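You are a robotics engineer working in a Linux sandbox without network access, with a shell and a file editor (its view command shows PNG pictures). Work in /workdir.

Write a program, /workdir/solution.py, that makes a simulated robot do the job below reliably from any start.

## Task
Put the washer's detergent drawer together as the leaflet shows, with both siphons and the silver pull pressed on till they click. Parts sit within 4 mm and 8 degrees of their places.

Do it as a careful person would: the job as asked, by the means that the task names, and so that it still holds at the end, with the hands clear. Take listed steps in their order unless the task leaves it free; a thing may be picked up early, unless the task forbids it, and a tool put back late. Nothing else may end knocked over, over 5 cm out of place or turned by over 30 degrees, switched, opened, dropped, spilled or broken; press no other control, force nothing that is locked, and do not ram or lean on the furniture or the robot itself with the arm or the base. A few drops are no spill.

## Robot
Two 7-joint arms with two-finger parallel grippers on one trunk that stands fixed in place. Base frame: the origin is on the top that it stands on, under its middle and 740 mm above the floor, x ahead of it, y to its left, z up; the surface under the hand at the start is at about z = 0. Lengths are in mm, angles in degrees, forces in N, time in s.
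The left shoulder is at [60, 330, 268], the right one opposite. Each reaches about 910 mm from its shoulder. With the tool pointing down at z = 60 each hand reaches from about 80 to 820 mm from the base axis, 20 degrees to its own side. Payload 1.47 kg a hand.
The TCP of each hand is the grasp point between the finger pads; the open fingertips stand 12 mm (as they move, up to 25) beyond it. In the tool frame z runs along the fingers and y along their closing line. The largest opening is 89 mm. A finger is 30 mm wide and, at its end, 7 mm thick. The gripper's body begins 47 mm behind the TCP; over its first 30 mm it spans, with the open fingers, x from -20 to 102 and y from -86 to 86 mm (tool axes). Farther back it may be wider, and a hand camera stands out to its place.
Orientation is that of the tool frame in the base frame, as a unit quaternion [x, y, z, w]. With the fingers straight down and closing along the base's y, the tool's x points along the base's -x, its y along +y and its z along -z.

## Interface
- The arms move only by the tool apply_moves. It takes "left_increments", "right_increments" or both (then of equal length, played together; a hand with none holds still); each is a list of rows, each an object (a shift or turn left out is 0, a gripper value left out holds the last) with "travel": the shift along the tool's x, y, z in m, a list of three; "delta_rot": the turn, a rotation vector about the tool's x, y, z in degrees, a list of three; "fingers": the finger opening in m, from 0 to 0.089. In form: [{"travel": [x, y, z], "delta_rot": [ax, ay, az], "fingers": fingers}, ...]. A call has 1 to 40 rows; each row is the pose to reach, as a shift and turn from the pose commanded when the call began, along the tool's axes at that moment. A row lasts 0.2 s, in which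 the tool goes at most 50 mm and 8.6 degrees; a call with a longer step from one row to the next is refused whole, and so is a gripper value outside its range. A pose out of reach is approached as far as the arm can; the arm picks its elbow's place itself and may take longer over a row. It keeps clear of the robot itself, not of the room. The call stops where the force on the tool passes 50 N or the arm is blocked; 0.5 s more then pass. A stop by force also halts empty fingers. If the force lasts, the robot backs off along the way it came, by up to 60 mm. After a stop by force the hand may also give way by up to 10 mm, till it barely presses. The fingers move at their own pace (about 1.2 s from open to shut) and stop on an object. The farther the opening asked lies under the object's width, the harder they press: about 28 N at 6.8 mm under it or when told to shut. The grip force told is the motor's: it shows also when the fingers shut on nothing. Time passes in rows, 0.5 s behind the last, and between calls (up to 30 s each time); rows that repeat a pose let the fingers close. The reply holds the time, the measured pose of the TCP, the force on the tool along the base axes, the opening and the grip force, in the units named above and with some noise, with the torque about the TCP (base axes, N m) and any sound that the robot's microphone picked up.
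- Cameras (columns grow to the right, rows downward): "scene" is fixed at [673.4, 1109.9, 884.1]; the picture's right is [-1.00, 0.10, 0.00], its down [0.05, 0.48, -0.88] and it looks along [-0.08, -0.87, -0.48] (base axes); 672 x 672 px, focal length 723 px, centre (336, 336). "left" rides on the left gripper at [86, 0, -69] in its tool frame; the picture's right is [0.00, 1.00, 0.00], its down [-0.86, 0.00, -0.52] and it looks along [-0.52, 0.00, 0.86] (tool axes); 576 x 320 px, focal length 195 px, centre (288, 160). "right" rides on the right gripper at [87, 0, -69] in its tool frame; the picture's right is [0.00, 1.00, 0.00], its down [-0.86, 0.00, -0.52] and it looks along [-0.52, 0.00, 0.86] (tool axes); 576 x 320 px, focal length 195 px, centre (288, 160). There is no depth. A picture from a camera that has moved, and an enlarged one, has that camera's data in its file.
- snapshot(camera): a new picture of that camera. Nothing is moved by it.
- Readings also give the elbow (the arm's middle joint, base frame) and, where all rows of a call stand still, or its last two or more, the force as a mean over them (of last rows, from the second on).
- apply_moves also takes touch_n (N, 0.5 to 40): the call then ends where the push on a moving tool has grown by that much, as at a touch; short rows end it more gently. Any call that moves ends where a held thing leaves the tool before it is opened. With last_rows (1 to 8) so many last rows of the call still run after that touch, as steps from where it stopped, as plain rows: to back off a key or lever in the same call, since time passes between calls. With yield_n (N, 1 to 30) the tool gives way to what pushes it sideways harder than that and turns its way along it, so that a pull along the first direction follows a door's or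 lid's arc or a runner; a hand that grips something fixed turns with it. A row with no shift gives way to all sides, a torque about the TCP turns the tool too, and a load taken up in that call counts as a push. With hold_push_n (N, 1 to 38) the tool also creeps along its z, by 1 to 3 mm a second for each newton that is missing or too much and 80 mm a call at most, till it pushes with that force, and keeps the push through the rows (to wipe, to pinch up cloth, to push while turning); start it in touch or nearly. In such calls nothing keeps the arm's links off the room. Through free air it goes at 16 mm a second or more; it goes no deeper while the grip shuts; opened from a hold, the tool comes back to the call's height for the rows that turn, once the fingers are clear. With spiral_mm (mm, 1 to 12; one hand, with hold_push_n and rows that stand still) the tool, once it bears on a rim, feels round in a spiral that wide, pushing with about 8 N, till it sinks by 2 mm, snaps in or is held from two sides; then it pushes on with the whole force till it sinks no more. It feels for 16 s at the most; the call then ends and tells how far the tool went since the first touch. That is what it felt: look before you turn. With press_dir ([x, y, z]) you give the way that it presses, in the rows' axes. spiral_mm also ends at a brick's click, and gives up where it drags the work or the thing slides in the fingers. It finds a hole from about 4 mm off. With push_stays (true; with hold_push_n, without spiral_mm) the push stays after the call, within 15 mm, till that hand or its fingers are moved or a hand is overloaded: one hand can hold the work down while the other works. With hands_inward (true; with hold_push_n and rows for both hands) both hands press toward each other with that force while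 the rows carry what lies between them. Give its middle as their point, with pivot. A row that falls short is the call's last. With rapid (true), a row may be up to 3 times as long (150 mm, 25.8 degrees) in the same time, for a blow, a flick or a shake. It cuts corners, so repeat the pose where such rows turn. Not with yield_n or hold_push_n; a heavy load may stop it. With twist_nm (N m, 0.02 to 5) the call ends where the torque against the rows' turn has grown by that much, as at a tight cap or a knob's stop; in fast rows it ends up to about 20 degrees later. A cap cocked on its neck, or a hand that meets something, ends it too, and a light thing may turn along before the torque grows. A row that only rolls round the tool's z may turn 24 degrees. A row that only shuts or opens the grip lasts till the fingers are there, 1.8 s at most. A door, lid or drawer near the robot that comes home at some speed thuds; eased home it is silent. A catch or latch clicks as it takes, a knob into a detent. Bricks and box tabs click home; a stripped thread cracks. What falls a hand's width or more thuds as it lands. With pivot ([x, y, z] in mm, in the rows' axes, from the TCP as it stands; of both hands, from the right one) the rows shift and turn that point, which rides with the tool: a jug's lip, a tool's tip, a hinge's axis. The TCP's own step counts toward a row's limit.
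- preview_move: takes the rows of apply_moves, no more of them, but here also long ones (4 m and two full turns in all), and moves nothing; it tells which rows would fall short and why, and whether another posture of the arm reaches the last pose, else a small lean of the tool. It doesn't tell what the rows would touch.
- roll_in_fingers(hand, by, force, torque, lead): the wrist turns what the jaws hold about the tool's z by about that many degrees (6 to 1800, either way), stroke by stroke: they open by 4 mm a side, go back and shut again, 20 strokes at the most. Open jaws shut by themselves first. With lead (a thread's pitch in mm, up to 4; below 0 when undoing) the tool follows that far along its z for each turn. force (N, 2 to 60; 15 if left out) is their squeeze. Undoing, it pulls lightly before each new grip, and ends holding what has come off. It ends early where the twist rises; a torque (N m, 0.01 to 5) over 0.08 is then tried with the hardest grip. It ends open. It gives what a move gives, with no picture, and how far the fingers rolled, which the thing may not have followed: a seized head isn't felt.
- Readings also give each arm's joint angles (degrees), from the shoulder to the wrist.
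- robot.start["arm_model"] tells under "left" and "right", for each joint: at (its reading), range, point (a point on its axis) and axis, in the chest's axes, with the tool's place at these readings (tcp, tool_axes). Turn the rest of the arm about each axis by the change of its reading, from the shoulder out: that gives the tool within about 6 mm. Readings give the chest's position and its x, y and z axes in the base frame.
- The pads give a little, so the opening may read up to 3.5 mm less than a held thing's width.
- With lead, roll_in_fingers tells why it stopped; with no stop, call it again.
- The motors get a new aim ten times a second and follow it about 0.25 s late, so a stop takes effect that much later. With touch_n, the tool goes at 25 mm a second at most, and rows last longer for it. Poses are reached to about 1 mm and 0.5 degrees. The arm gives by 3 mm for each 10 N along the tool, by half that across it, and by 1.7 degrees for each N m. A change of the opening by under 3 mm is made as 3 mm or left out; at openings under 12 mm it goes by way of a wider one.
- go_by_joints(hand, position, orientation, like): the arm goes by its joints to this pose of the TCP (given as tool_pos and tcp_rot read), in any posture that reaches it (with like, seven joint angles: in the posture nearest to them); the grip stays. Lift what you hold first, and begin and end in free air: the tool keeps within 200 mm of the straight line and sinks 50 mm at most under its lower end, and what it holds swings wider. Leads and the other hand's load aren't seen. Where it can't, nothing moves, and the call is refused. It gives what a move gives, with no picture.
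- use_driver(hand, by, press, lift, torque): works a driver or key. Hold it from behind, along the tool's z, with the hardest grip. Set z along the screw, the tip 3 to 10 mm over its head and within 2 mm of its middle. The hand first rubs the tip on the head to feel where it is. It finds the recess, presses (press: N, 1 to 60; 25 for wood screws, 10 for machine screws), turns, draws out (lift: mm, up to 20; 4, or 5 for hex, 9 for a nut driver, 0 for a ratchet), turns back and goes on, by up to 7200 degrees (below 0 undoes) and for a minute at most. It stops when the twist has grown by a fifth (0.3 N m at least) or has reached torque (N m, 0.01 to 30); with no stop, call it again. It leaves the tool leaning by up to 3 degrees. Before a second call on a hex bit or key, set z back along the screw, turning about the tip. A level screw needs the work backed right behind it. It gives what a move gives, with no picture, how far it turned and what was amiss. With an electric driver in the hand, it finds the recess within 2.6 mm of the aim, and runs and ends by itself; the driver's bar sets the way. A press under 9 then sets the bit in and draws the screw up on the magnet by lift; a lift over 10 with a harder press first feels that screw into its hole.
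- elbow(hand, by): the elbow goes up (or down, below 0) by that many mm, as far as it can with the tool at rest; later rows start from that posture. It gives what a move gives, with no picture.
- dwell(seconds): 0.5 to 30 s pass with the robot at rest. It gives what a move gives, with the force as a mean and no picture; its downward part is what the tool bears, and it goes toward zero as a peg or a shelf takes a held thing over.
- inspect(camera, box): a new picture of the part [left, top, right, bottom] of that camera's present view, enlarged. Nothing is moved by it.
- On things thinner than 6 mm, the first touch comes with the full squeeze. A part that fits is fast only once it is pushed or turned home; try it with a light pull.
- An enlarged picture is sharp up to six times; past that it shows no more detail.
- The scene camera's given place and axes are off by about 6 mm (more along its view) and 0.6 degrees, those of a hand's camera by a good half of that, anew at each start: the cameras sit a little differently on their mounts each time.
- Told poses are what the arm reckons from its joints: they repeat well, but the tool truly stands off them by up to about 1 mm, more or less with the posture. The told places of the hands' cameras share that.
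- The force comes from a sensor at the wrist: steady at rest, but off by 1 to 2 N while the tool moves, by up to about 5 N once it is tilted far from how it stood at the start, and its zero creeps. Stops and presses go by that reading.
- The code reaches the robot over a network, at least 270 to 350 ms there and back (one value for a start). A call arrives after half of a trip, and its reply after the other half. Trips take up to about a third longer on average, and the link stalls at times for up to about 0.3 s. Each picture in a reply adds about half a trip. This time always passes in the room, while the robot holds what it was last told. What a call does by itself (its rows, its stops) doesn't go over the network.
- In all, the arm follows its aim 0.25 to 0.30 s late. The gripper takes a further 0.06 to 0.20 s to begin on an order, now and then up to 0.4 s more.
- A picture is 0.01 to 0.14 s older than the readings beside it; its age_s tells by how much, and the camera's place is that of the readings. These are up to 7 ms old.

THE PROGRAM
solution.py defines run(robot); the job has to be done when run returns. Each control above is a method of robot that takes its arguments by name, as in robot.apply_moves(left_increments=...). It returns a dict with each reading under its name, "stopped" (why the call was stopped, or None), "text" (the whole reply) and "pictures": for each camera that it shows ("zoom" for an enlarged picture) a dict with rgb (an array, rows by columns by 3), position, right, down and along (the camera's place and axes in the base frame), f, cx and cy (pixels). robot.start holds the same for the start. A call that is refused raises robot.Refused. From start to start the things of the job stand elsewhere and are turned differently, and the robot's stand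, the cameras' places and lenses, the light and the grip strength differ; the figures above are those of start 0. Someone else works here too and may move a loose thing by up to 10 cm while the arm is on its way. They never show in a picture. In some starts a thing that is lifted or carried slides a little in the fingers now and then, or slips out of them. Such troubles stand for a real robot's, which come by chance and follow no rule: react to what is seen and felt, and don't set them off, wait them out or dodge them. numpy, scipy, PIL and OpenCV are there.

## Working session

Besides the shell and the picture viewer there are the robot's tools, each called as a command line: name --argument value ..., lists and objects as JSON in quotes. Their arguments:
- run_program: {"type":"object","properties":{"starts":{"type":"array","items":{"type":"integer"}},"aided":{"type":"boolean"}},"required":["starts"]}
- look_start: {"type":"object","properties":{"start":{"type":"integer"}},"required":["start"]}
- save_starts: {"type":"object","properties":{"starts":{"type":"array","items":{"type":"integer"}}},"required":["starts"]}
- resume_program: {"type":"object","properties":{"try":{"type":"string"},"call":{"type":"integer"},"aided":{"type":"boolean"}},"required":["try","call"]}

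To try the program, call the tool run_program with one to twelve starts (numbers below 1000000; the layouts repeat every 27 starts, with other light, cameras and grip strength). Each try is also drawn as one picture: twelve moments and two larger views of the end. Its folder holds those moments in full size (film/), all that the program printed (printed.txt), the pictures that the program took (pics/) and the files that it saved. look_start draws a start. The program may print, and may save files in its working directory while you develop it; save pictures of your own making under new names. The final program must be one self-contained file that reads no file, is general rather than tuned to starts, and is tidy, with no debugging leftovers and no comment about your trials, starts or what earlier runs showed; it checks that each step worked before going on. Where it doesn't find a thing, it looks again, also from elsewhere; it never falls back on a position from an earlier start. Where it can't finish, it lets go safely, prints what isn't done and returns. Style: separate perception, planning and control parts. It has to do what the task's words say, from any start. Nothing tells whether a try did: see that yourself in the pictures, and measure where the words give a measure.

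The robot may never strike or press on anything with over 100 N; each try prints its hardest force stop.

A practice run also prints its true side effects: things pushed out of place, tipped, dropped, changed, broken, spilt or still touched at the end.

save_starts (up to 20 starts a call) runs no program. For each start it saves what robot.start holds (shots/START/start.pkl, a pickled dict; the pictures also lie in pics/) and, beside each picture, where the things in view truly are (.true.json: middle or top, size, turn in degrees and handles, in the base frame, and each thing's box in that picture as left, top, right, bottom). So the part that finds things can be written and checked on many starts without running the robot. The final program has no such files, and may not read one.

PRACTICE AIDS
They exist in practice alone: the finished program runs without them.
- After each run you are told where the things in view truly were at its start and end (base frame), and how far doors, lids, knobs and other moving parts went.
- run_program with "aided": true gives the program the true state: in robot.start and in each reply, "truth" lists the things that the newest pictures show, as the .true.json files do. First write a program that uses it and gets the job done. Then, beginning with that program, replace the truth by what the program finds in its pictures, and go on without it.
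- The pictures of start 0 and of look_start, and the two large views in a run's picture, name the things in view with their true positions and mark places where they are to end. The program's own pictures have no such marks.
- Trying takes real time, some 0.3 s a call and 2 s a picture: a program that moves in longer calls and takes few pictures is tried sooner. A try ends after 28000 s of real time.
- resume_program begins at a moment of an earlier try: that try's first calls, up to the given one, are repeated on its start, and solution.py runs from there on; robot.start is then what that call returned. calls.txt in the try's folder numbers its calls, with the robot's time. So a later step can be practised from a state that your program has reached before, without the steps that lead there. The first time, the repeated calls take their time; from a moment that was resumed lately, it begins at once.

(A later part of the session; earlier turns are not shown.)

```bash
cd /workdir && cat src/scene.py src/kin.py src/room.py
```

```text
class Scene:
    """What is known of where the things are."""

    def __init__(self):
        self.shell, (self.leaflet, *self.boards), self.parts = drawer()

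    def known(self, *but):
        """The things that have been found and aren't in a hand."""
        things = self.leaflet, *self.boards, self.shell, *(part for part in self.parts if not part.held)
        return [thing for thing in things if thing.pose is not None and thing not in but]

    def put(self, thing, at):
        """Notes a thing's pose; what is fitted to it goes along, and so does what lies on a board that was moved."""
        moved = thing in self.boards and thing.pose is not None and gap(thing.pose, at)[0] > 15
        for part in (part for part in self.known() if part in self.parts):
            local = moved and apply(inverse(thing.pose), part.middle)
            if (part.fitted and part.base is thing) or (moved and (np.abs(local) < thing.shape.high)[:2].all()):
                self.put(part, at @ inverse(thing.pose) @ part.pose)
        thing.pose = at


def refit(shape, guess, view, play, others, axes=np.eye(3), reach=2):
    """A pose that is known to within `reach` as one more picture corrects it, and its support."""
    reaches = [r for r in (6, 6, 4, 3, 2, 2, 1.4, 1, 0.7, 0.5, 0.4) if r <= reach]
    at = fit(shape, guess, [view], play, reaches, others, axes, trust=30)
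    return at, support(shape, at, [view], others, 0.4)[0]


def fit_held(part, view, hold, others):
    """How the part sits in the fingers, where it can have sunk or, if that doesn't fit, slid and swung; with its support."""
    tool = view.tool
    pads, guess, down = tool @ pose((0, 0, fingertip(10) - 6)), tool @ inverse(hold), -unit(tool[2, :3] * (1, 0, 1))
    sinkings = [(pose(by * down), (1, 1, 1, 0.7, 1.2, 0.7), by / 150) for by in (0, 3, 6, 9)]
    slidings = [(pose((x, 0, z), turn(Y, swing)), (3, 1, 3, 0.7, 5, 0.7), 0.12 + np.linalg.norm([x, z, swing / 2]) / 200)
                for x, z, swing in itertools.product((0, -4, 4, -9, 9), (0, -4, 4, 9), (0, -10, 10))]
    results = []
    for changes in (sinkings, slidings):
        for change, play, doubt in changes:
            at, share = refit(part.shape, pads @ change @ inverse(pads) @ guess, view, play, others, tool[:3, :3])
            results.append((share - doubt, inverse(at) @ tool, share))
        _, hold, share = max(results, key=lambda result: result[0])
        if share > 0.55:
            break
    return hold, share


def fit_hung(part, view, others):
    """The pose of a part that hangs on the shell with some play; with its support."""
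    results = []
    for shift in itertools.product((0, -2.5, 2.5), (0, -1.5, 1.5, -3, 3), (0,)):
        at, share = refit(part.shape, part.pose @ pose(shift), view, (1, 1, 0.4, 0.1, 0.1, 0.5), others)
        results.append((share - gap(at, part.pose)[0] / 25, at, share))
        if results[0][2] > 0.5:
            break
    return max(results, key=lambda result: result[0])[1:]


def fit_offered(part, view, tool, others):
    """The pose of a part that another tool holds, in whose fingers it may have slid; with its support."""
    results = []
    for slide in itertools.product((0, -4, 4, -8, 8), (0,), (0, -4, 4, -8, 8)):
        at, share = refit(part.shape, shifted(part.pose, tool[:3, :3] @ slide), view, (2.5, 2.5, 2.5, 1.5, 1.5, 1.5), others)
        results.append((share - np.linalg.norm(slide) / 80, at, share))
    return max(results, key=lambda result: result[0])[1:]


def _in_sight(view, points, others):
    seen = view.shows(points)
    for other in others:
        seen &= ~other.shape.pierced(apply(inverse(other.pose), view.camera[:3, 3]), apply(inverse(other.pose), points))
    return seen


def _ribs(flap, at, view, others):
    """How plainly three ribs show near a flap's top."""
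    heights, face = np.arange(42.5, 51.5, 0.25), 2.2 * np.sign(apply(inverse(at), view.camera[:3, 3])[1])
    points = apply(at, [(x, face, z) for z in heights for x in range(-9, 10, 3)])
    tones = _sample(view.tones, view.project(points).reshape(len(heights), -1, 2)).mean(axis=(1, 2))
    waves = (np.gradient(tones) * np.exp(2j * np.pi * heights / 3)).reshape(3, -1).sum(axis=1)
    return 12 * max((waves * np.exp(-1j * np.angle(waves.sum()))).real.min(), 0) * _in_sight(view, points, others).all()


def _rim(cup, at, view, others):
    """How much brighter than its inside the cup's rim shows, beyond what the rounded edges of its bottom do."""
    around = turn(Z, np.arange(0, 360, 10)[:, None]) @ X
    square = around / np.abs(around).max(axis=1, keepdims=True)
    rim, inside = (apply(at, square * (29 - inset, 23.5 - inset, 0) + cup.high[2] * Z) for inset in (0, 4))
    seen = _in_sight(view, rim, others) & (unit(view.camera[:3, 3] - rim) @ at[:3, 2] > 0.3)
    rim, inside = _sample(view.tones, view.project(np.stack([rim, inside]))).mean(axis=2)
    return 5 * ((rim - inside - 0.22) * seen).mean()


def _hooks(panel, at, view, others):
    """How many more of the panel's edges the picture bears out than it would by chance."""
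    share, count = support(panel, at, [view], others)
    return (share - 0.3) * count / 15


def right_way_round(part, at, views, others):
    """Of the poses that share a part's outline, the one that shows its mark best; and whether that is beyond doubt."""
    plainness, pivot, axis, spins = {"ribs": (_ribs, part.shape.middle, Y, [180]), "hooks": (_hooks, -7 * Y, Z, [180]),
                                     "rim": (_rim, part.shape.middle, X, [90, 180, 270])}[part.mark]
    guesses = [at @ pose(pivot, turn(axis, spin)) @ pose(-pivot) for spin in spins]
    ways = [at] + [fit(part.shape, guess, views, LOOSE, (1, 0.7, 0.5), others) for guess in guesses]
    scores = np.array([sum(plainness(part.shape, way, view, others) for view in views) + 0.3 * way[2, 2] for way in ways])
    log("mark", part.name, scores)  # dev
    return ways[scores.argmax()], (scores > scores.max() - 1).sum() == 1


# ======================================================================================================================
# Planning
# ======================================================================================================================
def _spin(axis, angles):
    """Rotation matrices about the y (1) or z (2) axis for an array of angles in radians."""
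    i, j = (axis + 1) % 3, (axis + 2) % 3
    out = np.zeros(np.shape(angles) + (3, 3))
    out[..., axis, axis] = 1
    out[..., i, i] = out[..., j, j] = np.cos(angles)
    out[..., j, i] = np.sin(angles)
    out[..., i, j] = -out[..., j, i]
    return out


class Arm:
    """Kinematics of one arm, whose joints turn about z, y, z, y, z, y, z when it stands straight up."""
    BALL_RADII = np.array([80, 80, 85, 65, 62, 60, 60, 68, 60, 52, 58, 58])

    def __init__(self, model, chest):
        points, axes = np.array(model["point"] + [model["tcp"]]), unit(model["axis"])
        tool = np.array(model["tool_axes"]).T
        for j, reading in enumerate(model["at"]):
            undo = turn(axes[j], -reading)
            points[j + 1:] = (points[j + 1:] - points[j]) @ undo.T + points[j]
            axes[j + 1:], tool = axes[j + 1:] @ undo.T, undo @ tool
        self.signs, self.tool = np.round(axes.sum(axis=1)), np.round(tool)
        self.shoulder = points[0] + chest
        self.upper, self.fore, self.hand = points[3] - points[0], points[4] - points[3], points[7] - points[4]
        self.limits = np.array(model["range"]).T

    def forward(self, postures):
        """Tool poses and the centres of the balls that wrap the links, for an array of postures."""
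        q = np.radians(postures) * self.signs
        r3 = _spin(2, q[..., 0]) @ _spin(1, q[..., 1]) @ _spin(2, q[..., 2])
        r4 = r3 @ _spin(1, q[..., 3])
        r6 = r4 @ _spin(2, q[..., 4]) @ _spin(1, q[..., 5])
        elbow = self.shoulder + r3 @ self.upper
        wrist = elbow + r4 @ self.fore
        tools = np.tile(np.eye(4), q.shape[:-1] + (1, 1))
        tools[..., :3, :3], tools[..., :3, 3] = r6 @ _spin(2, q[..., 6]) @ self.tool, wrist + r6 @ self.hand
        balls = [self.shoulder + (elbow - self.shoulder) * s for s in (0.3, 0.65, 1)]
        balls += [wrist - r4[..., 2] * back for back in (280, 210, 140, 70, 0)]
        balls += [tools[..., :3, 3] - tools[..., :3, 2] * back for back in (260, 205, 140, 85)]
        return tools, np.stack(balls, axis=-2)

    def stops(self, start, end):
        """Postures on the way from one to another, so close together that the robot takes the direct way between them."""
        path = np.linspace(start, end, 21)
        tcp = self.forward(path)[0][:, :3, 3]
        bow = np.linalg.norm(tcp - np.linspace(tcp[0], tcp[-1], 21), axis=1).max()
        if bow < 110 and tcp[:, 2].min() > tcp[[0, -1], 2].min() - 30 and np.abs(end - start).max() < 160:
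            return [end]
        # With the upper arm upright two joints are in line, and the posture that the robot picks is uncertain.
        middle = path[max(range(6, 15), key=lambda k: min(abs(path[k, 1]), 15) - abs(k - 10))]
        return self.stops(start, middle) + self.stops(middle, end)

    def housing(self, postures):
        """Points on the shoulder's housing, which stands out to the inner side."""
        q = np.radians(postures) * self.signs
        ring = _spin(1, np.radians(np.arange(0, 360, 30))) @ (47 * X)
        outline = np.vstack([ring + 120 * Z * (ring[:, 2:] > 0)] + [(x, 0, z) for x in (-47, 47) for z in range(15, 125, 15)])
        points = np.vstack([outline + y * self.signs[0] * Y for y in (45, 65, 82, 98, 113, 128)])
        return self.shoulder + points @ (_spin(2, q[..., 0]) @ _spin(1, q[..., 1])).swapaxes(-1, -2)

    def inverse(self, tool, spare=6.0):
        """All postures (sampled over the last joint) that reach a tool pose and keep `spare` off the joints' ends."""
        q7 = np.radians(np.arange(-174, 175, 3.0))
        r6 = tool[:3, :3] @ self.tool.T @ _spin(2, -q7)
        wrist = tool[:3, 3] - self.shoulder - r6 @ self.hand
        a, b = np.linalg.norm(self.upper), np.linalg.norm(self.fore)
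        found = []
        with np.errstate(invalid="ignore"):
            bend = np.arccos(((wrist ** 2).sum(1) - a * a - b * b) / (2 * a * b))
            q4 = bend + np.arctan2(*self.upper[::2]) - np.arctan2(*self.fore[::2])
            w4 = _spin(1, -q4) @ self.upper + self.fore
            w6 = np.einsum("nji,nj->ni", r6, wrist)
            for branch, flip in itertools.product((-1, 1), repeat=2):
                q6 = branch * np.arccos(w4[:, 2] / np.hypot(w6[:, 0], w6[:, 2])) - np.arctan2(w6[:, 0], w6[:, 2])
                u = np.einsum("nij,nj->ni", _spin(1, q6), w6)
                q5 = np.arctan2(0, w4[:, 0]) - np.arctan2(u[:, 1], u[:, 0])
                r3 = r6 @ _spin(1, -q6) @ _spin(2, -q5) @ _spin(1, -q4)
                q1 = np.arctan2(flip * r3[:, 1, 2], flip * r3[:, 0, 2])
                q3 = np.arctan2(flip * r3[:, 2, 1], -flip * r3[:, 2, 0])
                found.append(np.c_[q1, flip * np.arccos(r3[:, 2, 2]), q3, q4, q5, q6, q7])
            q = (np.degrees(np.vstack(found)) * self.signs + 180) % 360 - 180
            return q[((q > self.limits[0] + spare) & (q < self.limits[1] - spare)).all(axis=1)]


TRAVEL_HEIGHT = 84  # over every part, wherever it may have been put


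class Terrain:
    """A height map of things, which are thereby solid down to the table, and copies of it widened by margins."""
    MARGINS = (0, 1, 2, 3, 5, 8, 12, 18, 26)

    def __init__(self, things):
        extent = np.vstack([TABLE_MIDDLE] + [apply(thing.pose, thing.shape.skin) for thing in things])[:, :2].astype(int)
        self.corner, self.size = extent.min(axis=0) - 32, np.ptp(extent, axis=0) + 64
        top = np.zeros(self.size, np.float32)
        for thing in things:
            for solid in thing.shape.solids:
                self._draw(top, solid, thing.pose)
        self.maps = {0: top}
        for inner, outer in zip(self.MARGINS, self.MARGINS[1:]):
            disc = cv2.getStructuringElement(cv2.MORPH_ELLIPSE, (2 * (outer - inner) + 1,) * 2)
            self.maps[outer] = cv2.dilate(self.maps[inner], disc)

    def _draw(self, top, solid, at):
        cells = self._cells(apply(at, solid.skin(400.0)))
        low, high = np.maximum(np.min(cells, axis=1) - 2, 0), np.minimum(np.max(cells, axis=1) + 3, self.size)
        x, y = np.ogrid[low[0]:high[0], low[1]:high[1]]
        normals, offsets = solid.planes()
        normals = normals @ at[:3, :3].T
        above, below = np.inf, -np.inf
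        for normal, offset in zip(normals, offsets + normals @ at[:3, 3]):
            room = offset - normal[0] * (x + self.corner[0]) - normal[1] * (y + self.corner[1])
            if normal[2] >= 0:
                above = np.minimum(above, room / (normal[2] + 1e-9))
            else:
                below = np.maximum(below, room / normal[2])
        patch = top[low[0]:high[0], low[1]:high[1]]
        np.maximum(patch, np.where(above > below, above, 0), out=patch)

    def _cells(self, points):
        return tuple(np.clip((points[..., k] - self.corner[k] + 0.5).astype(int), 0, self.size[k] - 1) for k in (0, 1))

    def height(self, points, margin=0):
        return self.maps[margin][self._cells(points)]

    def headroom(self, points, margin=0):
        """The least height of the points over what lies within the margin around them."""
        return (points[..., 2] - self.height(points, margin)).min(axis=-1)

    def leeway(self, points):
        """The widest margin that the points keep sideways, or 0 if they touch something."""
        cells, kept = self._cells(points), 0
        for margin in self.MARGINS[1:6]:
            if (points[:, 2] - self.maps[margin][cells]).min() < 1.5:
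                break
            kept = margin
        return kept


class Reach:
    """Where one arm can go among the things, the robot's columns and mast, and the other arm in a given posture."""
    UNDERSIDE = unit([v for v in itertools.product((-1, 0, 1), (-1, 0, 1), (-1, 0)) if any(v)])

    def __init__(self, hand, terrain, beside):
        self.hand, self.arm, self.terrain, other = hand, hand.arm, terrain, hand.other.arm
        # Till the tall leaflet has been found, the shoulder's housing is kept turned away from the table.
        self.least_turn = -180 if terrain.maps[0].max() > 200 else 20
        columns = [np.r_[arm.shoulder[:2], z] for arm in (self.arm, other) for z in (30, 110, 190, 270)]
        columns += [(-20, 0, z) for z in range(30, 700, 80)]
        tool, balls = other.forward(beside)
        self.balls = np.vstack([columns, balls, apply(tool, [CAMERA[:3, 3], 10 * Z])])
        self.radii = np.r_[np.full(len(columns), 70), Arm.BALL_RADII, 45, 60]

    def clearance(self, postures):
        """How far the links of each posture keep from the things and from the rest of the robot."""
        balls, housing = self.arm.forward(postures)[1], self.arm.housing(postures)
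        margins = Terrain.MARGINS[::-1]
        margin = np.select([self.terrain.headroom(housing, m) > 8 for m in margins], margins, -20)
        underside = Arm.BALL_RADII[:9, None, None] * self.UNDERSIDE
        underside[:2, :, 2] *= 0.75  # the upper arm is wider than it is thick
        gaps = np.linalg.norm(balls[:, :, None] - self.balls, axis=-1) - Arm.BALL_RADII[:, None] - self.radii
        gaps[:, :5, :4] = np.inf
        links = self.terrain.headroom(balls[:, :9, None] + underside, 18).min(axis=1)
        return np.min([np.maximum(2 * margin - 10, margin / 2), links, gaps.min(axis=(1, 2))], axis=0)

    def off_robot(self, points):
        return (np.linalg.norm(points[..., None, :] - self.balls, axis=-1) > self.radii + 5).all()

    def posture(self, tool, near=None):
        """The best free posture for a tool pose, and its cost: with the elbow up, or else close to `near`."""
        spare, twist = (10, 95) if near is None else (4, max(95, abs(near[2]) + 15))
        q = self.arm.inverse(tool, spare)
        q = q[(q[:, 0] > self.least_turn) & (np.abs(q[:, 2]) < twist) & (q[:, 3] > 12) & (q[:, 3] < 160)]
        if not len(q) or not self.off_robot(apply(tool, hand_skin(FULL_OPENING)[::12])):
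            return None, np.inf
        if near is None:
            balls = self.arm.forward(q)[1]
            line, elbow = unit(balls[:, 7] - self.arm.shoulder), balls[:, 2] - self.arm.shoulder
            side = unit(cross(Z, line))
            swivel = np.degrees(np.arctan2((elbow * side).sum(1), (elbow * cross(line, side)).sum(1)))
            cost = (swivel / 20) ** 2 + (q[:, 2] / 90) ** 2 + (q[:, 4] / 110) ** 2 + np.abs(q - self.hand.joints).sum(axis=1) / 300
            cost += np.clip([np.abs(q[:, 6]) - 140, 35 - q[:, 3], 30 - q[:, 5]], 0, None).sum(axis=0) / 12
        else:
            cost = np.abs(q - near).max(axis=1) / 20
        best = np.argsort(cost)[:30]
        room = self.clearance(q[best])
        cramp = 3 * _ramp(room, 40, 0) + 12 * _ramp(room, 9, 0) if near is None else 0
        cost = np.where((room >= 1) & (cost[best] < 5), cost[best] + cramp, np.inf)
        return (q[best[cost.argmin()]], cost.min()) if np.isfinite(cost.min()) else (None, np.inf)

    def sweep_clear(self, start, end, skin):
        """Whether the arm, and the points that ride with its tool, pass high and free from one posture to another."""
        path = np.linspace(start, end, int(np.abs(end - start).max() / 2) + 2)
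        tools, room = self.arm.forward(path)[0], self.clearance(path)
        points = skin @ tools[:, :3, :3].transpose(0, 2, 1) + tools[:, None, :3, 3]
        return (points[..., 2].min() > TRAVEL_HEIGHT and (self.terrain.headroom(points, 26) > 22).all()
                and (room > min(5, room[0] - 2)).all() and self.off_robot(points[1:, ::8]))

    def beeline(self, start, end, skin, level):
        """Postures in short legs from one to another that keep the tool on the straight way, and its skin over a level."""
        first, last = self.arm.forward(np.array([start, end]))[0][:, :3, 3]
        count, stops = int(max(np.linalg.norm(last - first) / 90, np.abs(end - start).max() / 50)) + 2, []
        for spot, near in zip(np.linspace(first, last, count)[1:-1], np.linspace(start, end, count)[1:-1]):
            stops.append(self.posture(_lifted(pose(spot, self.arm.forward(near)[0][:3, :3]), skin, level), near)[0])
        return stops

    def route(self, goal, posture, skin, origin=None):
        """The lowest free way to a tool pose, if any: a pose to rise to, and the postures from there to above the goal.

        A load goes by the beeline where it can, so that it stays over the table and isn't flung if it slips.
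        """
        here, joints = origin or (self.hand.tool, self.hand.joints)
        ways = [self.beeline] * bool(self.hand.part) + [lambda *_: [], lambda *_: [self.hand.home]]
        for way, level in itertools.product(ways, TRAVEL_HEIGHT + np.array([3, 12, 25, 50, 90, 140, 200, 260])):
            risen = _lifted(here, skin, level)
            start, strain = self.posture(risen, joints) if risen[2, 3] > here[2, 3] else (joints, 0)
            end, stretch = self.posture(_lifted(goal, skin, level), posture)
            if np.isfinite(strain + stretch):
                stops = [start, *way(start, end, skin, level), end]
                if all(stop is not None for stop in stops) and all(self.sweep_clear(*leg, skin) for leg in itertools.pairwise(stops)):
                    return risen, stops[1:]
        return None


def _lifted(tool, skin, level):
    """The tool pose, raised as far as it takes for the points that ride with it to be over a level."""
    return shifted(tool, max(0, level - apply(tool, skin)[:, 2].min()) * Z)


def tool_down(heading, pitch=0.0):
    """The tool pointing down with its camera facing `heading`; a pitch tips the fingers the way that it faces."""
    return turn(Z, heading) @ turn(Y, 180 - pitch)


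def plan_view(reach, target, distance, earlier, skin, hiding, variety):
    """A tool pose and posture that show the target from another side than the earlier camera poses did.

    With a `variety` over 0 the camera is to be turned differently as well; below 0 the wrist is spared.
    """
    here, options = reach.hand.tool @ CAMERA, []
    for heading, pitch in itertools.product(range(0, 360, 30), (-30, -15, 0, 15, 30)):
        rot = tool_down(heading, pitch) @ CAMERA[:3, :3]
        for across, down, extra in itertools.product((-0.6, 0, 0.6), (-0.35, 0), (0, 60, 140)):
            sight = rot @ unit([across, down, 1])
            if sight[2] > -0.66:
                continue
            fresh = min([np.linalg.norm(sight - unit(target - c[:3, 3])) + max(variety, 0) * np.linalg.norm(rot - c[:3, :3])
                         for c in earlier], default=-sight[2])
            score = min(fresh, 0.8 + 3 * max(variety, 0)) + min(variety, 0) * np.linalg.norm(rot - here[:3, :3])
            options.append((score - extra / 250 - abs(pitch) / 400, pose(target - (distance + extra) * sight, rot)))
    for _, camera in sorted(options, key=lambda option: -option[0]):
        tool = camera @ inverse(CAMERA)
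        points = apply(tool, skin)
        if points[:, 2].min() > TRAVEL_HEIGHT + 3 and reach.terrain.headroom(points, 26) > 30 and not hiding(camera[:3, 3]):
            posture, cost = reach.posture(tool)
            if cost < 4:
                yield tool, posture
```

```bash
cd /workdir && cat src/grasp.py
```

```text
HANDOVER = 7.0  # what passing a part to the other hand costs, against steep tools, tight berths and strained postures


@dataclass
class Grip:
    """A way to hold a part: the tool's pose in the part's frame, and the faces between the pads."""
    hold: np.ndarray
    pinch: Pinch
    cost: float = 0.0
    skims: bool = False  # the part is so flat that the fingertips have to feel for what it lies on
    plays: tuple = (8, 5, 3)  # how far each finger may stand off the part before it closes
    skew: np.ndarray = field(default_factory=pose)  # how the closing fingers turn the part, in its own frame
    mishaps: int = 0

    @property
    def width(self):
        return self.pinch.width

    @property
    def kind(self):
        return self.hold[:3, :3].round(2).tobytes(), self.pinch

    def opening(self, play):
        return round(np.clip(self.width + 2 * play, NARROW, FULL_OPENING))


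@dataclass
class Goal:
    """A pose for a part, and the heights over it from which the part may be let go."""
    pose: np.ndarray
    cost: float = 0.0
    drops: tuple = (0,)


@dataclass
class Berth:
    """Where the tool stands to take a part, to let it go or to push it."""
    tool: np.ndarray
    opening: float
    cost: float
    goal: Goal = None
    drop: float = 0.0
    posture: np.ndarray = None


@dataclass
class Transfer:
    """How an arm takes a part, and where it leaves it unless it passes it to the other hand."""
    reach: Reach
    grip: Grip
    taking: Berth
    leaving: Berth
    cost: float


@dataclass
class Meeting:
    """Where one hand holds a part out, and where the other waits to take it in a new grip."""
    giving: Berth
    waiting: Berth
    grip: Grip
    cost: float


def cheapest(options):
    return min(filter(None, options), key=lambda option: option.cost, default=None)


def lean(grip, at):
    """How far the tool leans when it holds a part that is in this pose."""
    return angle(at[:3, :3] @ grip.hold[:3, 2], -Z)


def finger_axes(part, pinch):
    """The tool's axes, in the part's frame, for each way to come at a pinch from above; and how awkward that way is."""
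    up = part.pose[2, :3]
    spins = np.degrees(np.arctan2(-up[0], up[1])) + np.arange(0, 180, 15) if part.twins > 2 and not pinch.axis[2] else [0]
    for spin, flip in itertools.product(spins, SIDES):
        closing = flip * turn(Z, spin) @ pinch.axis
        slope = abs(up @ closing)
        for roll in np.arange(-180, 180, 7.5) if slope < (0.3 if part.twins > 2 else 0.75) else ():
            ahead = turn(closing, roll) @ (-Y if pinch.axis[2] else -Z)
            if (tilt := angle(ahead, -up)) < 63:
                yield np.c_[cross(closing, ahead), closing, ahead], (tilt / 35) ** 2 + 6 * slope


def grips(part):
    """The ways to take hold of a part as it lies; those like ways that were tried before cost more."""
    up, found = part.pose[2, :3], []
    for pinch in part.pinches:
        tip, height = fingertip(pinch.width), up @ pinch.spot - (part.shape.skin @ up).min()
        for axes, cost in finger_axes(part, pinch):
            tool = part.pose @ pose(pinch.spot - tip * axes[:, 2], axes)
            cost += pinch.cost + 3 * sum(np.max(gap(tool, earlier)) < 25 for earlier in part.tried)
            for depth, aside in itertools.product(pinch.depths, (0, -6, 6, -11, 11)):
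                overlap = 0.6 * (max(pinch.depths) - depth) + (aside / 8) ** 2
                found.append(Grip(pose(pinch.spot + axes @ (aside, 0, depth - tip), axes), pinch, cost + overlap))
            if height < 8 and abs(up @ axes[:, 1]) < 0.15:
                corner = np.clip(-100 * up @ axes[:, 0], -15, 15), 0, tip
                hold = pose(pinch.spot + (4 - height) * up - axes @ corner, axes)
                found.append(Grip(hold, pinch, cost + 2, skims=True))
    return found


def fishing_grips(part):
    """Grips for a part that is hemmed in: with hardly any play, or askew so that the closing fingers turn it square."""
    found = []
    for grip, by in itertools.product(grips(part), (0, -8, 8, -16, 16, -24, 24)):
        if not by or lean(grip, part.pose) < 10:
            skew = pose(grip.pinch.spot, turn(part.pose[2, :3], by)) @ pose(-np.array(grip.pinch.spot))
            found.append(replace(grip, cost=grip.cost + abs(by) / 8, plays=(8, 5, 3, 1.5), skew=skew))
    return found


def fits(part, grip, opening):
    """Whether the fingers go round the part at this opening, and shut on the faces that they are meant for."""
    def nearest(hold, points):
        points = apply(hold, points)
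        near = np.linalg.norm(points - part.shape.middle, axis=1) < part.shape.radius + 9
        return part.shape.distance(points[near]).min(initial=9)

    return (nearest(grip.hold, hand_skin(round(grip.width + 3), True)) > 0.8
            and nearest(grip.skew @ grip.hold, hand_skin(opening)) >= min(grip.plays) / 2)


def roomiest(terrain, at, grip, suits=lambda opening: True):
    """The berth at a part's pose with the opening that leaves the fingers most room, or None if there is no room."""
    options, tool = [], at @ grip.hold
    if not (spare := terrain.leeway(apply(tool, hand_skin(round(grip.width), True)))):
        return None
    for play in grip.plays:
        opening = grip.opening(play)
        room = min(play, spare, terrain.leeway(apply(tool, hand_skin(opening))))
        if room and suits(opening):
            options.append(Berth(tool, opening, 6 / room))
            if room == play:
                break
    return cheapest(options)


def reachable(reach, berth):
    """The berth with the arm's posture, if the arm gets there straight down from above."""
    posture, cost = reach.posture(berth.tool)
    if posture is None or reach.posture(shifted(berth.tool, 80 * Z), posture)[1] > 2.5:
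        return None
    return replace(berth, posture=posture, cost=berth.cost + cost)


def takings(reach, part, options, rating=lambda grip: grip.cost, per_kind=3, per_pinch=np.inf):
    """Those of the grips in which an arm can take a part as it lies, with their berths, in the order of a rating."""
    found = collections.Counter()
    for grip in sorted((grip for grip in options if rating(grip) < np.inf), key=rating):
        if found[grip.kind] < per_kind and found[grip.pinch] < per_pinch:
            berth = roomiest(reach.terrain, part.pose @ grip.skew, grip, functools.partial(fits, part, grip))
            if berth := berth and reachable(reach, berth):
                found.update((grip.kind, grip.pinch))
                yield grip, berth


def plan_leaving(reach, grip, goals):
    """The best berth from which a part that is held in this grip comes to one of the goals."""
    lowest = apply(goals[0].pose @ grip.hold, hand_skin(round(grip.width)))[:, 2].min() if goals else 0
    berths = []
    for goal in goals[:300]:
        options = []
        for drop in (d for d in goal.drops if d + lowest > 1):
            if berth := roomiest(reach.terrain, shifted(goal.pose, drop * Z), grip):
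                options.append(replace(berth, goal=goal, drop=drop, cost=berth.cost + goal.cost + drop / 6))
                if berth.cost <= 2:
                    break
        berths += [cheapest(options)] if options else []
        if len(berths) > 40:
            break
    within_reach = filter(None, (reachable(reach, berth) for berth in sorted(berths, key=lambda b: b.cost)))
    return cheapest(itertools.islice(within_reach, 8))


def loaded_skin(part, grip):
    return np.vstack([hand_skin(round(grip.width)), apply(inverse(grip.hold), part.shape.skin)])


def seats(part):
    """The goals at which a part is fitted."""
    drops = tuple(range(0, max(int(part.lead_in) - 9, 1), 4))
    return [Goal(part.base.pose @ pose(part.seat, turn(Z, spin)), 0, drops)
            for spin in np.linspace(0, 360, part.twins, endpoint=False)]


def plan_seating(reach, part, grip):
    """The best berth at a part's seat, if the arm can carry it there in this grip."""
    berth, home = plan_leaving(reach, grip, seats(part)), reach.hand.home
    origin = reach.arm.forward(home)[0], home
    return berth if berth and reach.route(berth.tool, berth.posture, loaded_skin(part, grip), origin) else None


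def awkwardness(part, grip):
    """What it costs to fit a part in this grip, with a leaning tool or a camera that sees it at a grazing angle."""
    tilt, steepness = lean(grip, np.eye(4)), 30 if part.twins > 2 or part.pose[2, 2] < 0.5 else 15
    grazing = _ramp(unit(apply(grip.hold, CAMERA[:3, 3]))[2], 0.65, 0.3)
    return grip.cost + (tilt / steepness) ** 2 + 2 * grazing if tilt < 70 else np.inf


def plan_fitting(reach, part):
    """The best way for one arm to take a part straight to its seat."""
    found, rating = [], functools.partial(awkwardness, part)
    for count, (grip, taking) in enumerate(takings(reach, part, grips(part), rating)):
        if count > (30 if found else 90) or (found and rating(grip) + 2 > cheapest(found).cost):
            break
        if leaving := plan_leaving(reach, grip, seats(part)):
            found.append(Transfer(reach, grip, taking, leaving, rating(grip) + taking.cost + leaving.cost))
    for transfer in sorted(found, key=lambda t: t.cost)[:4]:
        taking, leaving = transfer.taking, transfer.leaving
        if (reach.route(taking.tool, taking.posture, hand_skin(taking.opening))
                and reach.route(leaving.tool, leaving.posture, loaded_skin(part, transfer.grip),
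                                (taking.tool, taking.posture))):
            return transfer
    return None


def apart(first, second):
    """Whether two hands keep clear of each other in these grips on one part, shut or a little open."""
    between = inverse(first.hold) @ second.hold
    return between[2, 2] < 0.4 and all(
        hand_shape(first.opening(a)).distance(apply(between, hand_skin(second.opening(b), tips_only))).min() > 4
        for a, b, tips_only in ((0, 0, True), (0, 6, False), (6, 0, False)))


def second_grips(part, held, rests, rating):
    """Grips for a second hand on a part that is held, with the tool upright in one of the part's ways of lying."""
    options = [grip for rest in rests for grip in grips(replace(part, pose=pose(rot=rest), tried=[]))
               if not grip.skims and lean(grip, pose(rot=rest)) < 25]
    found = collections.Counter()
    for grip in sorted(options, key=rating)[:900]:
        if found[grip.kind] < 1 and apart(held, grip) and fits(part, grip, grip.opening(6)):
            found[grip.kind] += 1
            yield replace(grip, cost=rating(grip))


def seat_grips(reach, part, held):
    """The grips in which an arm can take a part over from the other hand and fit it."""
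    rating = functools.partial(awkwardness, replace(part, pose=np.eye(4)))
    for grip in itertools.islice(second_grips(part, held, part.rests[:1], rating), 12):
        if leaving := plan_seating(reach, part, grip):
            yield replace(grip, cost=grip.cost + leaving.cost)


def stand_off(part):
    """How far a hand stands back from its grip on a part that the other holds."""
    return max(110, part.shape.radius + 45)


def meeting_poses(giver, part, held, grip):
    """Free poses in the air between the arms for a part that two hands hold, with each tool pointing inward and down."""
    first, second, options = held.hold[:3, 2], grip.hold[:3, 2], []
    skins = np.vstack([apply(g.hold @ pose(-back * Z), hand_skin(g.opening(6))[::5]) for g in (held, grip)
                       for back in np.linspace(0, stand_off(part), 3)] + [part.shape.skin[::5]]) - part.shape.middle
    inward = -np.sign(giver.arm.shoulder[1]) * Y
    across = Rotation.align_vectors(inward, first - second)[0].as_matrix()
    for roll, slant, yaw in itertools.product(range(0, 360, 20), (0, -25, 25), (0, -25, 25)):
        rot = turn(Z, yaw) @ turn(X, slant) @ turn(Y, roll) @ across
        tools, lowest = np.stack([first, second]) @ rot.T, (skins @ rot[2]).min()
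        for x, y, extra in itertools.product((450, 380, 520), (0, -130, 130), (0, 70, 160)) if tools[:, 2].max() < 0.1 else ():
            middle = np.array([x, y, TRAVEL_HEIGHT + 15 + extra - lowest])
            strain = (abs(slant) + abs(yaw)) / 50 + np.linalg.norm(middle - (450, 0, 100)) / 100 + tools[:, 2].sum()
            options.append((strain, middle, rot))
    for _, middle, rot in sorted(options, key=lambda option: option[0]):
        if giver.terrain.headroom(middle + skins @ rot.T, 26) > 24:
            yield pose(middle - rot @ part.shape.middle, rot)


def plan_meeting(giver, taker, part, held, grip, origin):
    """The best place for the arms to meet, with ways to it that are free."""
    back, found = pose(-stand_off(part) * Z), []
    for at in itertools.islice(meeting_poses(giver, part, held, grip), 500):
        tools = at @ held.hold, at @ grip.hold
        (offer, strain), (take, stretch) = giver.posture(tools[0]), taker.posture(tools[1])
        if np.isfinite(strain + stretch) and giver.posture(tools[0] @ back, offer)[1] < 2.5:
            waiting, beside = tools[1] @ back, Reach(taker.hand, taker.terrain, offer)
            wait, shift = beside.posture(waiting, take)
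            if (shift < 2.5 and giver.route(tools[0], offer, loaded_skin(part, held), origin)
                    and beside.route(waiting, wait, hand_skin(grip.opening(6)))):
                found.append(Meeting(Berth(tools[0], held.opening(6), strain, posture=offer),
                                     Berth(waiting, grip.opening(6), stretch, posture=wait),
                                     grip, HANDOVER + grip.cost + (strain + stretch) / 2))
        if len(found) == 5:
            break
    return cheapest(found)


def plan_handover(giver, taker, part, held, origin=None, back=True):
    """A meeting after which the other hand can fit the part or, if it may go `back`, return it in a better grip."""
    options = sorted(itertools.islice(seat_grips(taker, part, held), 4), key=lambda grip: grip.cost)
    if back:
        others = itertools.islice(second_grips(part, held, part.rests, lambda grip: grip.cost), 20)
        returns = (replace(grip, cost=grip.cost + HANDOVER) for grip in others if any(seat_grips(giver, part, grip)))
        options = itertools.chain(options, itertools.islice(returns, 4))
    return next(filter(None, (plan_meeting(giver, taker, part, held, grip, origin) for grip in options)), None)


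def plan_passing(giver, taker, part, back):
    """A good way for one arm to take a part and pass it to the other."""
    options, found = takings(giver, part, grips(part), per_kind=2, per_pinch=12), []
    for grip, taking in sorted(options, key=lambda option: option[0].cost + option[1].cost)[:3 if back else None]:
        if found and (back or grip.cost + taking.cost + HANDOVER + 6 > cheapest(found).cost or len(found) > 12):
            break
        if giver.route(taking.tool, taking.posture, hand_skin(taking.opening)):
            if meeting := plan_handover(giver, taker, part, grip, (taking.tool, taking.posture), back):
                found.append(Transfer(giver, grip, taking, None, grip.cost + taking.cost + meeting.cost))
    return cheapest(found)


def plan_fishing(reach, part):
    """The best way for an arm to get hold of a part at all, whatever it can do with it then."""
    options = itertools.islice(takings(reach, part, fishing_grips(part), per_kind=1), 20)
    return cheapest(Transfer(reach, grip, taking, None, grip.cost + taking.cost) for grip, taking in options)


def plan_transfer(reaches, part):
    """The best way to begin with a part; the second arm, and passing it between both, count where the first is awkward."""
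    first, second = reaches
    best = plan_fitting(first, part)
    if not best or best.cost > 6:
        other = plan_fitting(second, part)
        best = cheapest([best, other and replace(other, cost=other.cost + 2)])
    for back in (False, True):
        if not best or best.cost > (2 + 2 * back) * HANDOVER:
            best = cheapest([best, plan_passing(first, second, part, back), plan_passing(second, first, part, back)])
    return best or plan_fishing(first, part) or plan_fishing(second, part)


def free_spots(terrain, part, rest, boards):
    """Goals at which a part lies on a board in a given way, those with most room around them first."""
    goals, shape = [], part.shape
    ring = 50 * unit([v for v in itertools.product((-1, 0, 1), (-1, 0, 1), (0,))])
    for yaw in range(0, 360, 30):
        rot = turn(Z, yaw) @ rest
        body = (shape.skin[::3] - shape.middle) @ rot.T
        lift = -((shape.skin - shape.middle) @ rot[2]).min()
        for board, x, y in itertools.product(boards, range(-75, 76, 25), range(-100, 101, 25)):
            middle = np.r_[apply(board.pose, (x, y, 0))[:2], BOARD_TOP + lift]
            if terrain.height(middle + 1.2 * body).min() > BOARD_TOP - 1 > terrain.height(middle + body, 12).max() - 2:
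                crowding = np.abs(terrain.height(middle + ring, 26) - BOARD_TOP).mean() / 10
                way = np.linalg.norm(middle - part.pose[:3, 3])
                goals.append(Goal(pose(middle - rot @ shape.middle, rot), crowding + np.hypot(x, y) / 100 + way / 150, (0, 3)))
    return sorted(goals, key=lambda goal: goal.cost)


def plan_setting_down(reach, part, grip, boards):
    """A berth from which a held part comes to lie on a board, in the way that leans the tool least."""
    rests = [rest @ turn(Z, 360 * k / part.twins) for rest in part.rests for k in range(part.twins)]
    for rest in sorted((r for r in rests if lean(grip, pose(rot=r)) < 70), key=lambda r: lean(grip, pose(rot=r)))[:3]:
        if berth := plan_leaving(reach, grip, free_spots(reach.terrain, part, rest, boards)):
            return berth
    return None


def plan_poke(reach, tip, headings, path=(np.zeros(3),)):
    """The best berth for shut fingers that point down at a spot and go on by each of the path's shifts."""
    berths = []
    for heading in headings:
        tool = pose(tip + fingertip(0) * Z, tool_down(heading))
        room = min(reach.terrain.leeway(apply(shifted(tool, by), hand_skin(0))) for by in path)
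        berths.append(room and reachable(reach, Berth(tool, 0, 6 / room)))
    return cheapest(berths)


def free_ways(terrain, part):
    """Level paths along which a part can be drawn, those that lead to most room first."""
    points, options = apply(part.pose, part.shape.skin), []
    ring = 0.6 * turn(Z, np.arange(0, 360, 20)[:, None]) @ X * part.shape.radius + part.middle

    def snags(by):
        return (terrain.height(points + by) > points[:, 2] + 3).sum()

    for heading, length in itertools.product(yaw_of(part.base.pose) + np.arange(0, 360, 15), (8, 16, 25, 35)):
        path = np.linspace(0, length, length // 3 + 1)[:, None] * turn(Z, heading)[:, 0]
        outward = np.linalg.norm((part.middle + path[-1] - TABLE_MIDDLE)[:2] / (200, 500))
        if max(map(snags, path)) <= snags(path[0]) + 2 and (outward < 1.2 or path[-1] @ (part.middle - TABLE_MIDDLE) < 0):
            crowding = sum(np.minimum(terrain.height(ring + path[-1], margin), 40).mean() for margin in (8, 18, 26))
            options.append((crowding - length / 10, path))
    return [path for _, path in sorted(options, key=lambda option: option[0])]


def plan_dragging(reach, part):
    """A berth on top of a part that is hemmed in, and a level way from there to where the fingers get round it."""
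    points, found = apply(part.pose, part.shape.skin), []
    ridge = points[points[:, 2] > points[:, 2].max() - 4]
    along = np.linalg.svd(ridge - ridge.mean(axis=0), full_matrices=False)[2][0]
    spots = [ridge.mean(axis=0) + k * part.shape.radius * along for k in (0, -0.4, 0.4)]
    headings = yaw_of(part.base.pose) + np.arange(0, 360, 45)
    for path in free_ways(reach.terrain, part):
        if len(found) < 6 and all(np.linalg.norm(path[-1] - way) > 7 for _, _, way in found):
            if berth := next(filter(None, (plan_poke(reach, spot, headings, path) for spot in spots)), None):
                taking = plan_fishing(reach, replace(part, pose=shifted(part.pose, path[-1])))
                found.append((taking.cost if taking else 100, berth, path[-1]))
    return min(found, key=lambda option: option[0], default=(0, None, None))[1:]
```

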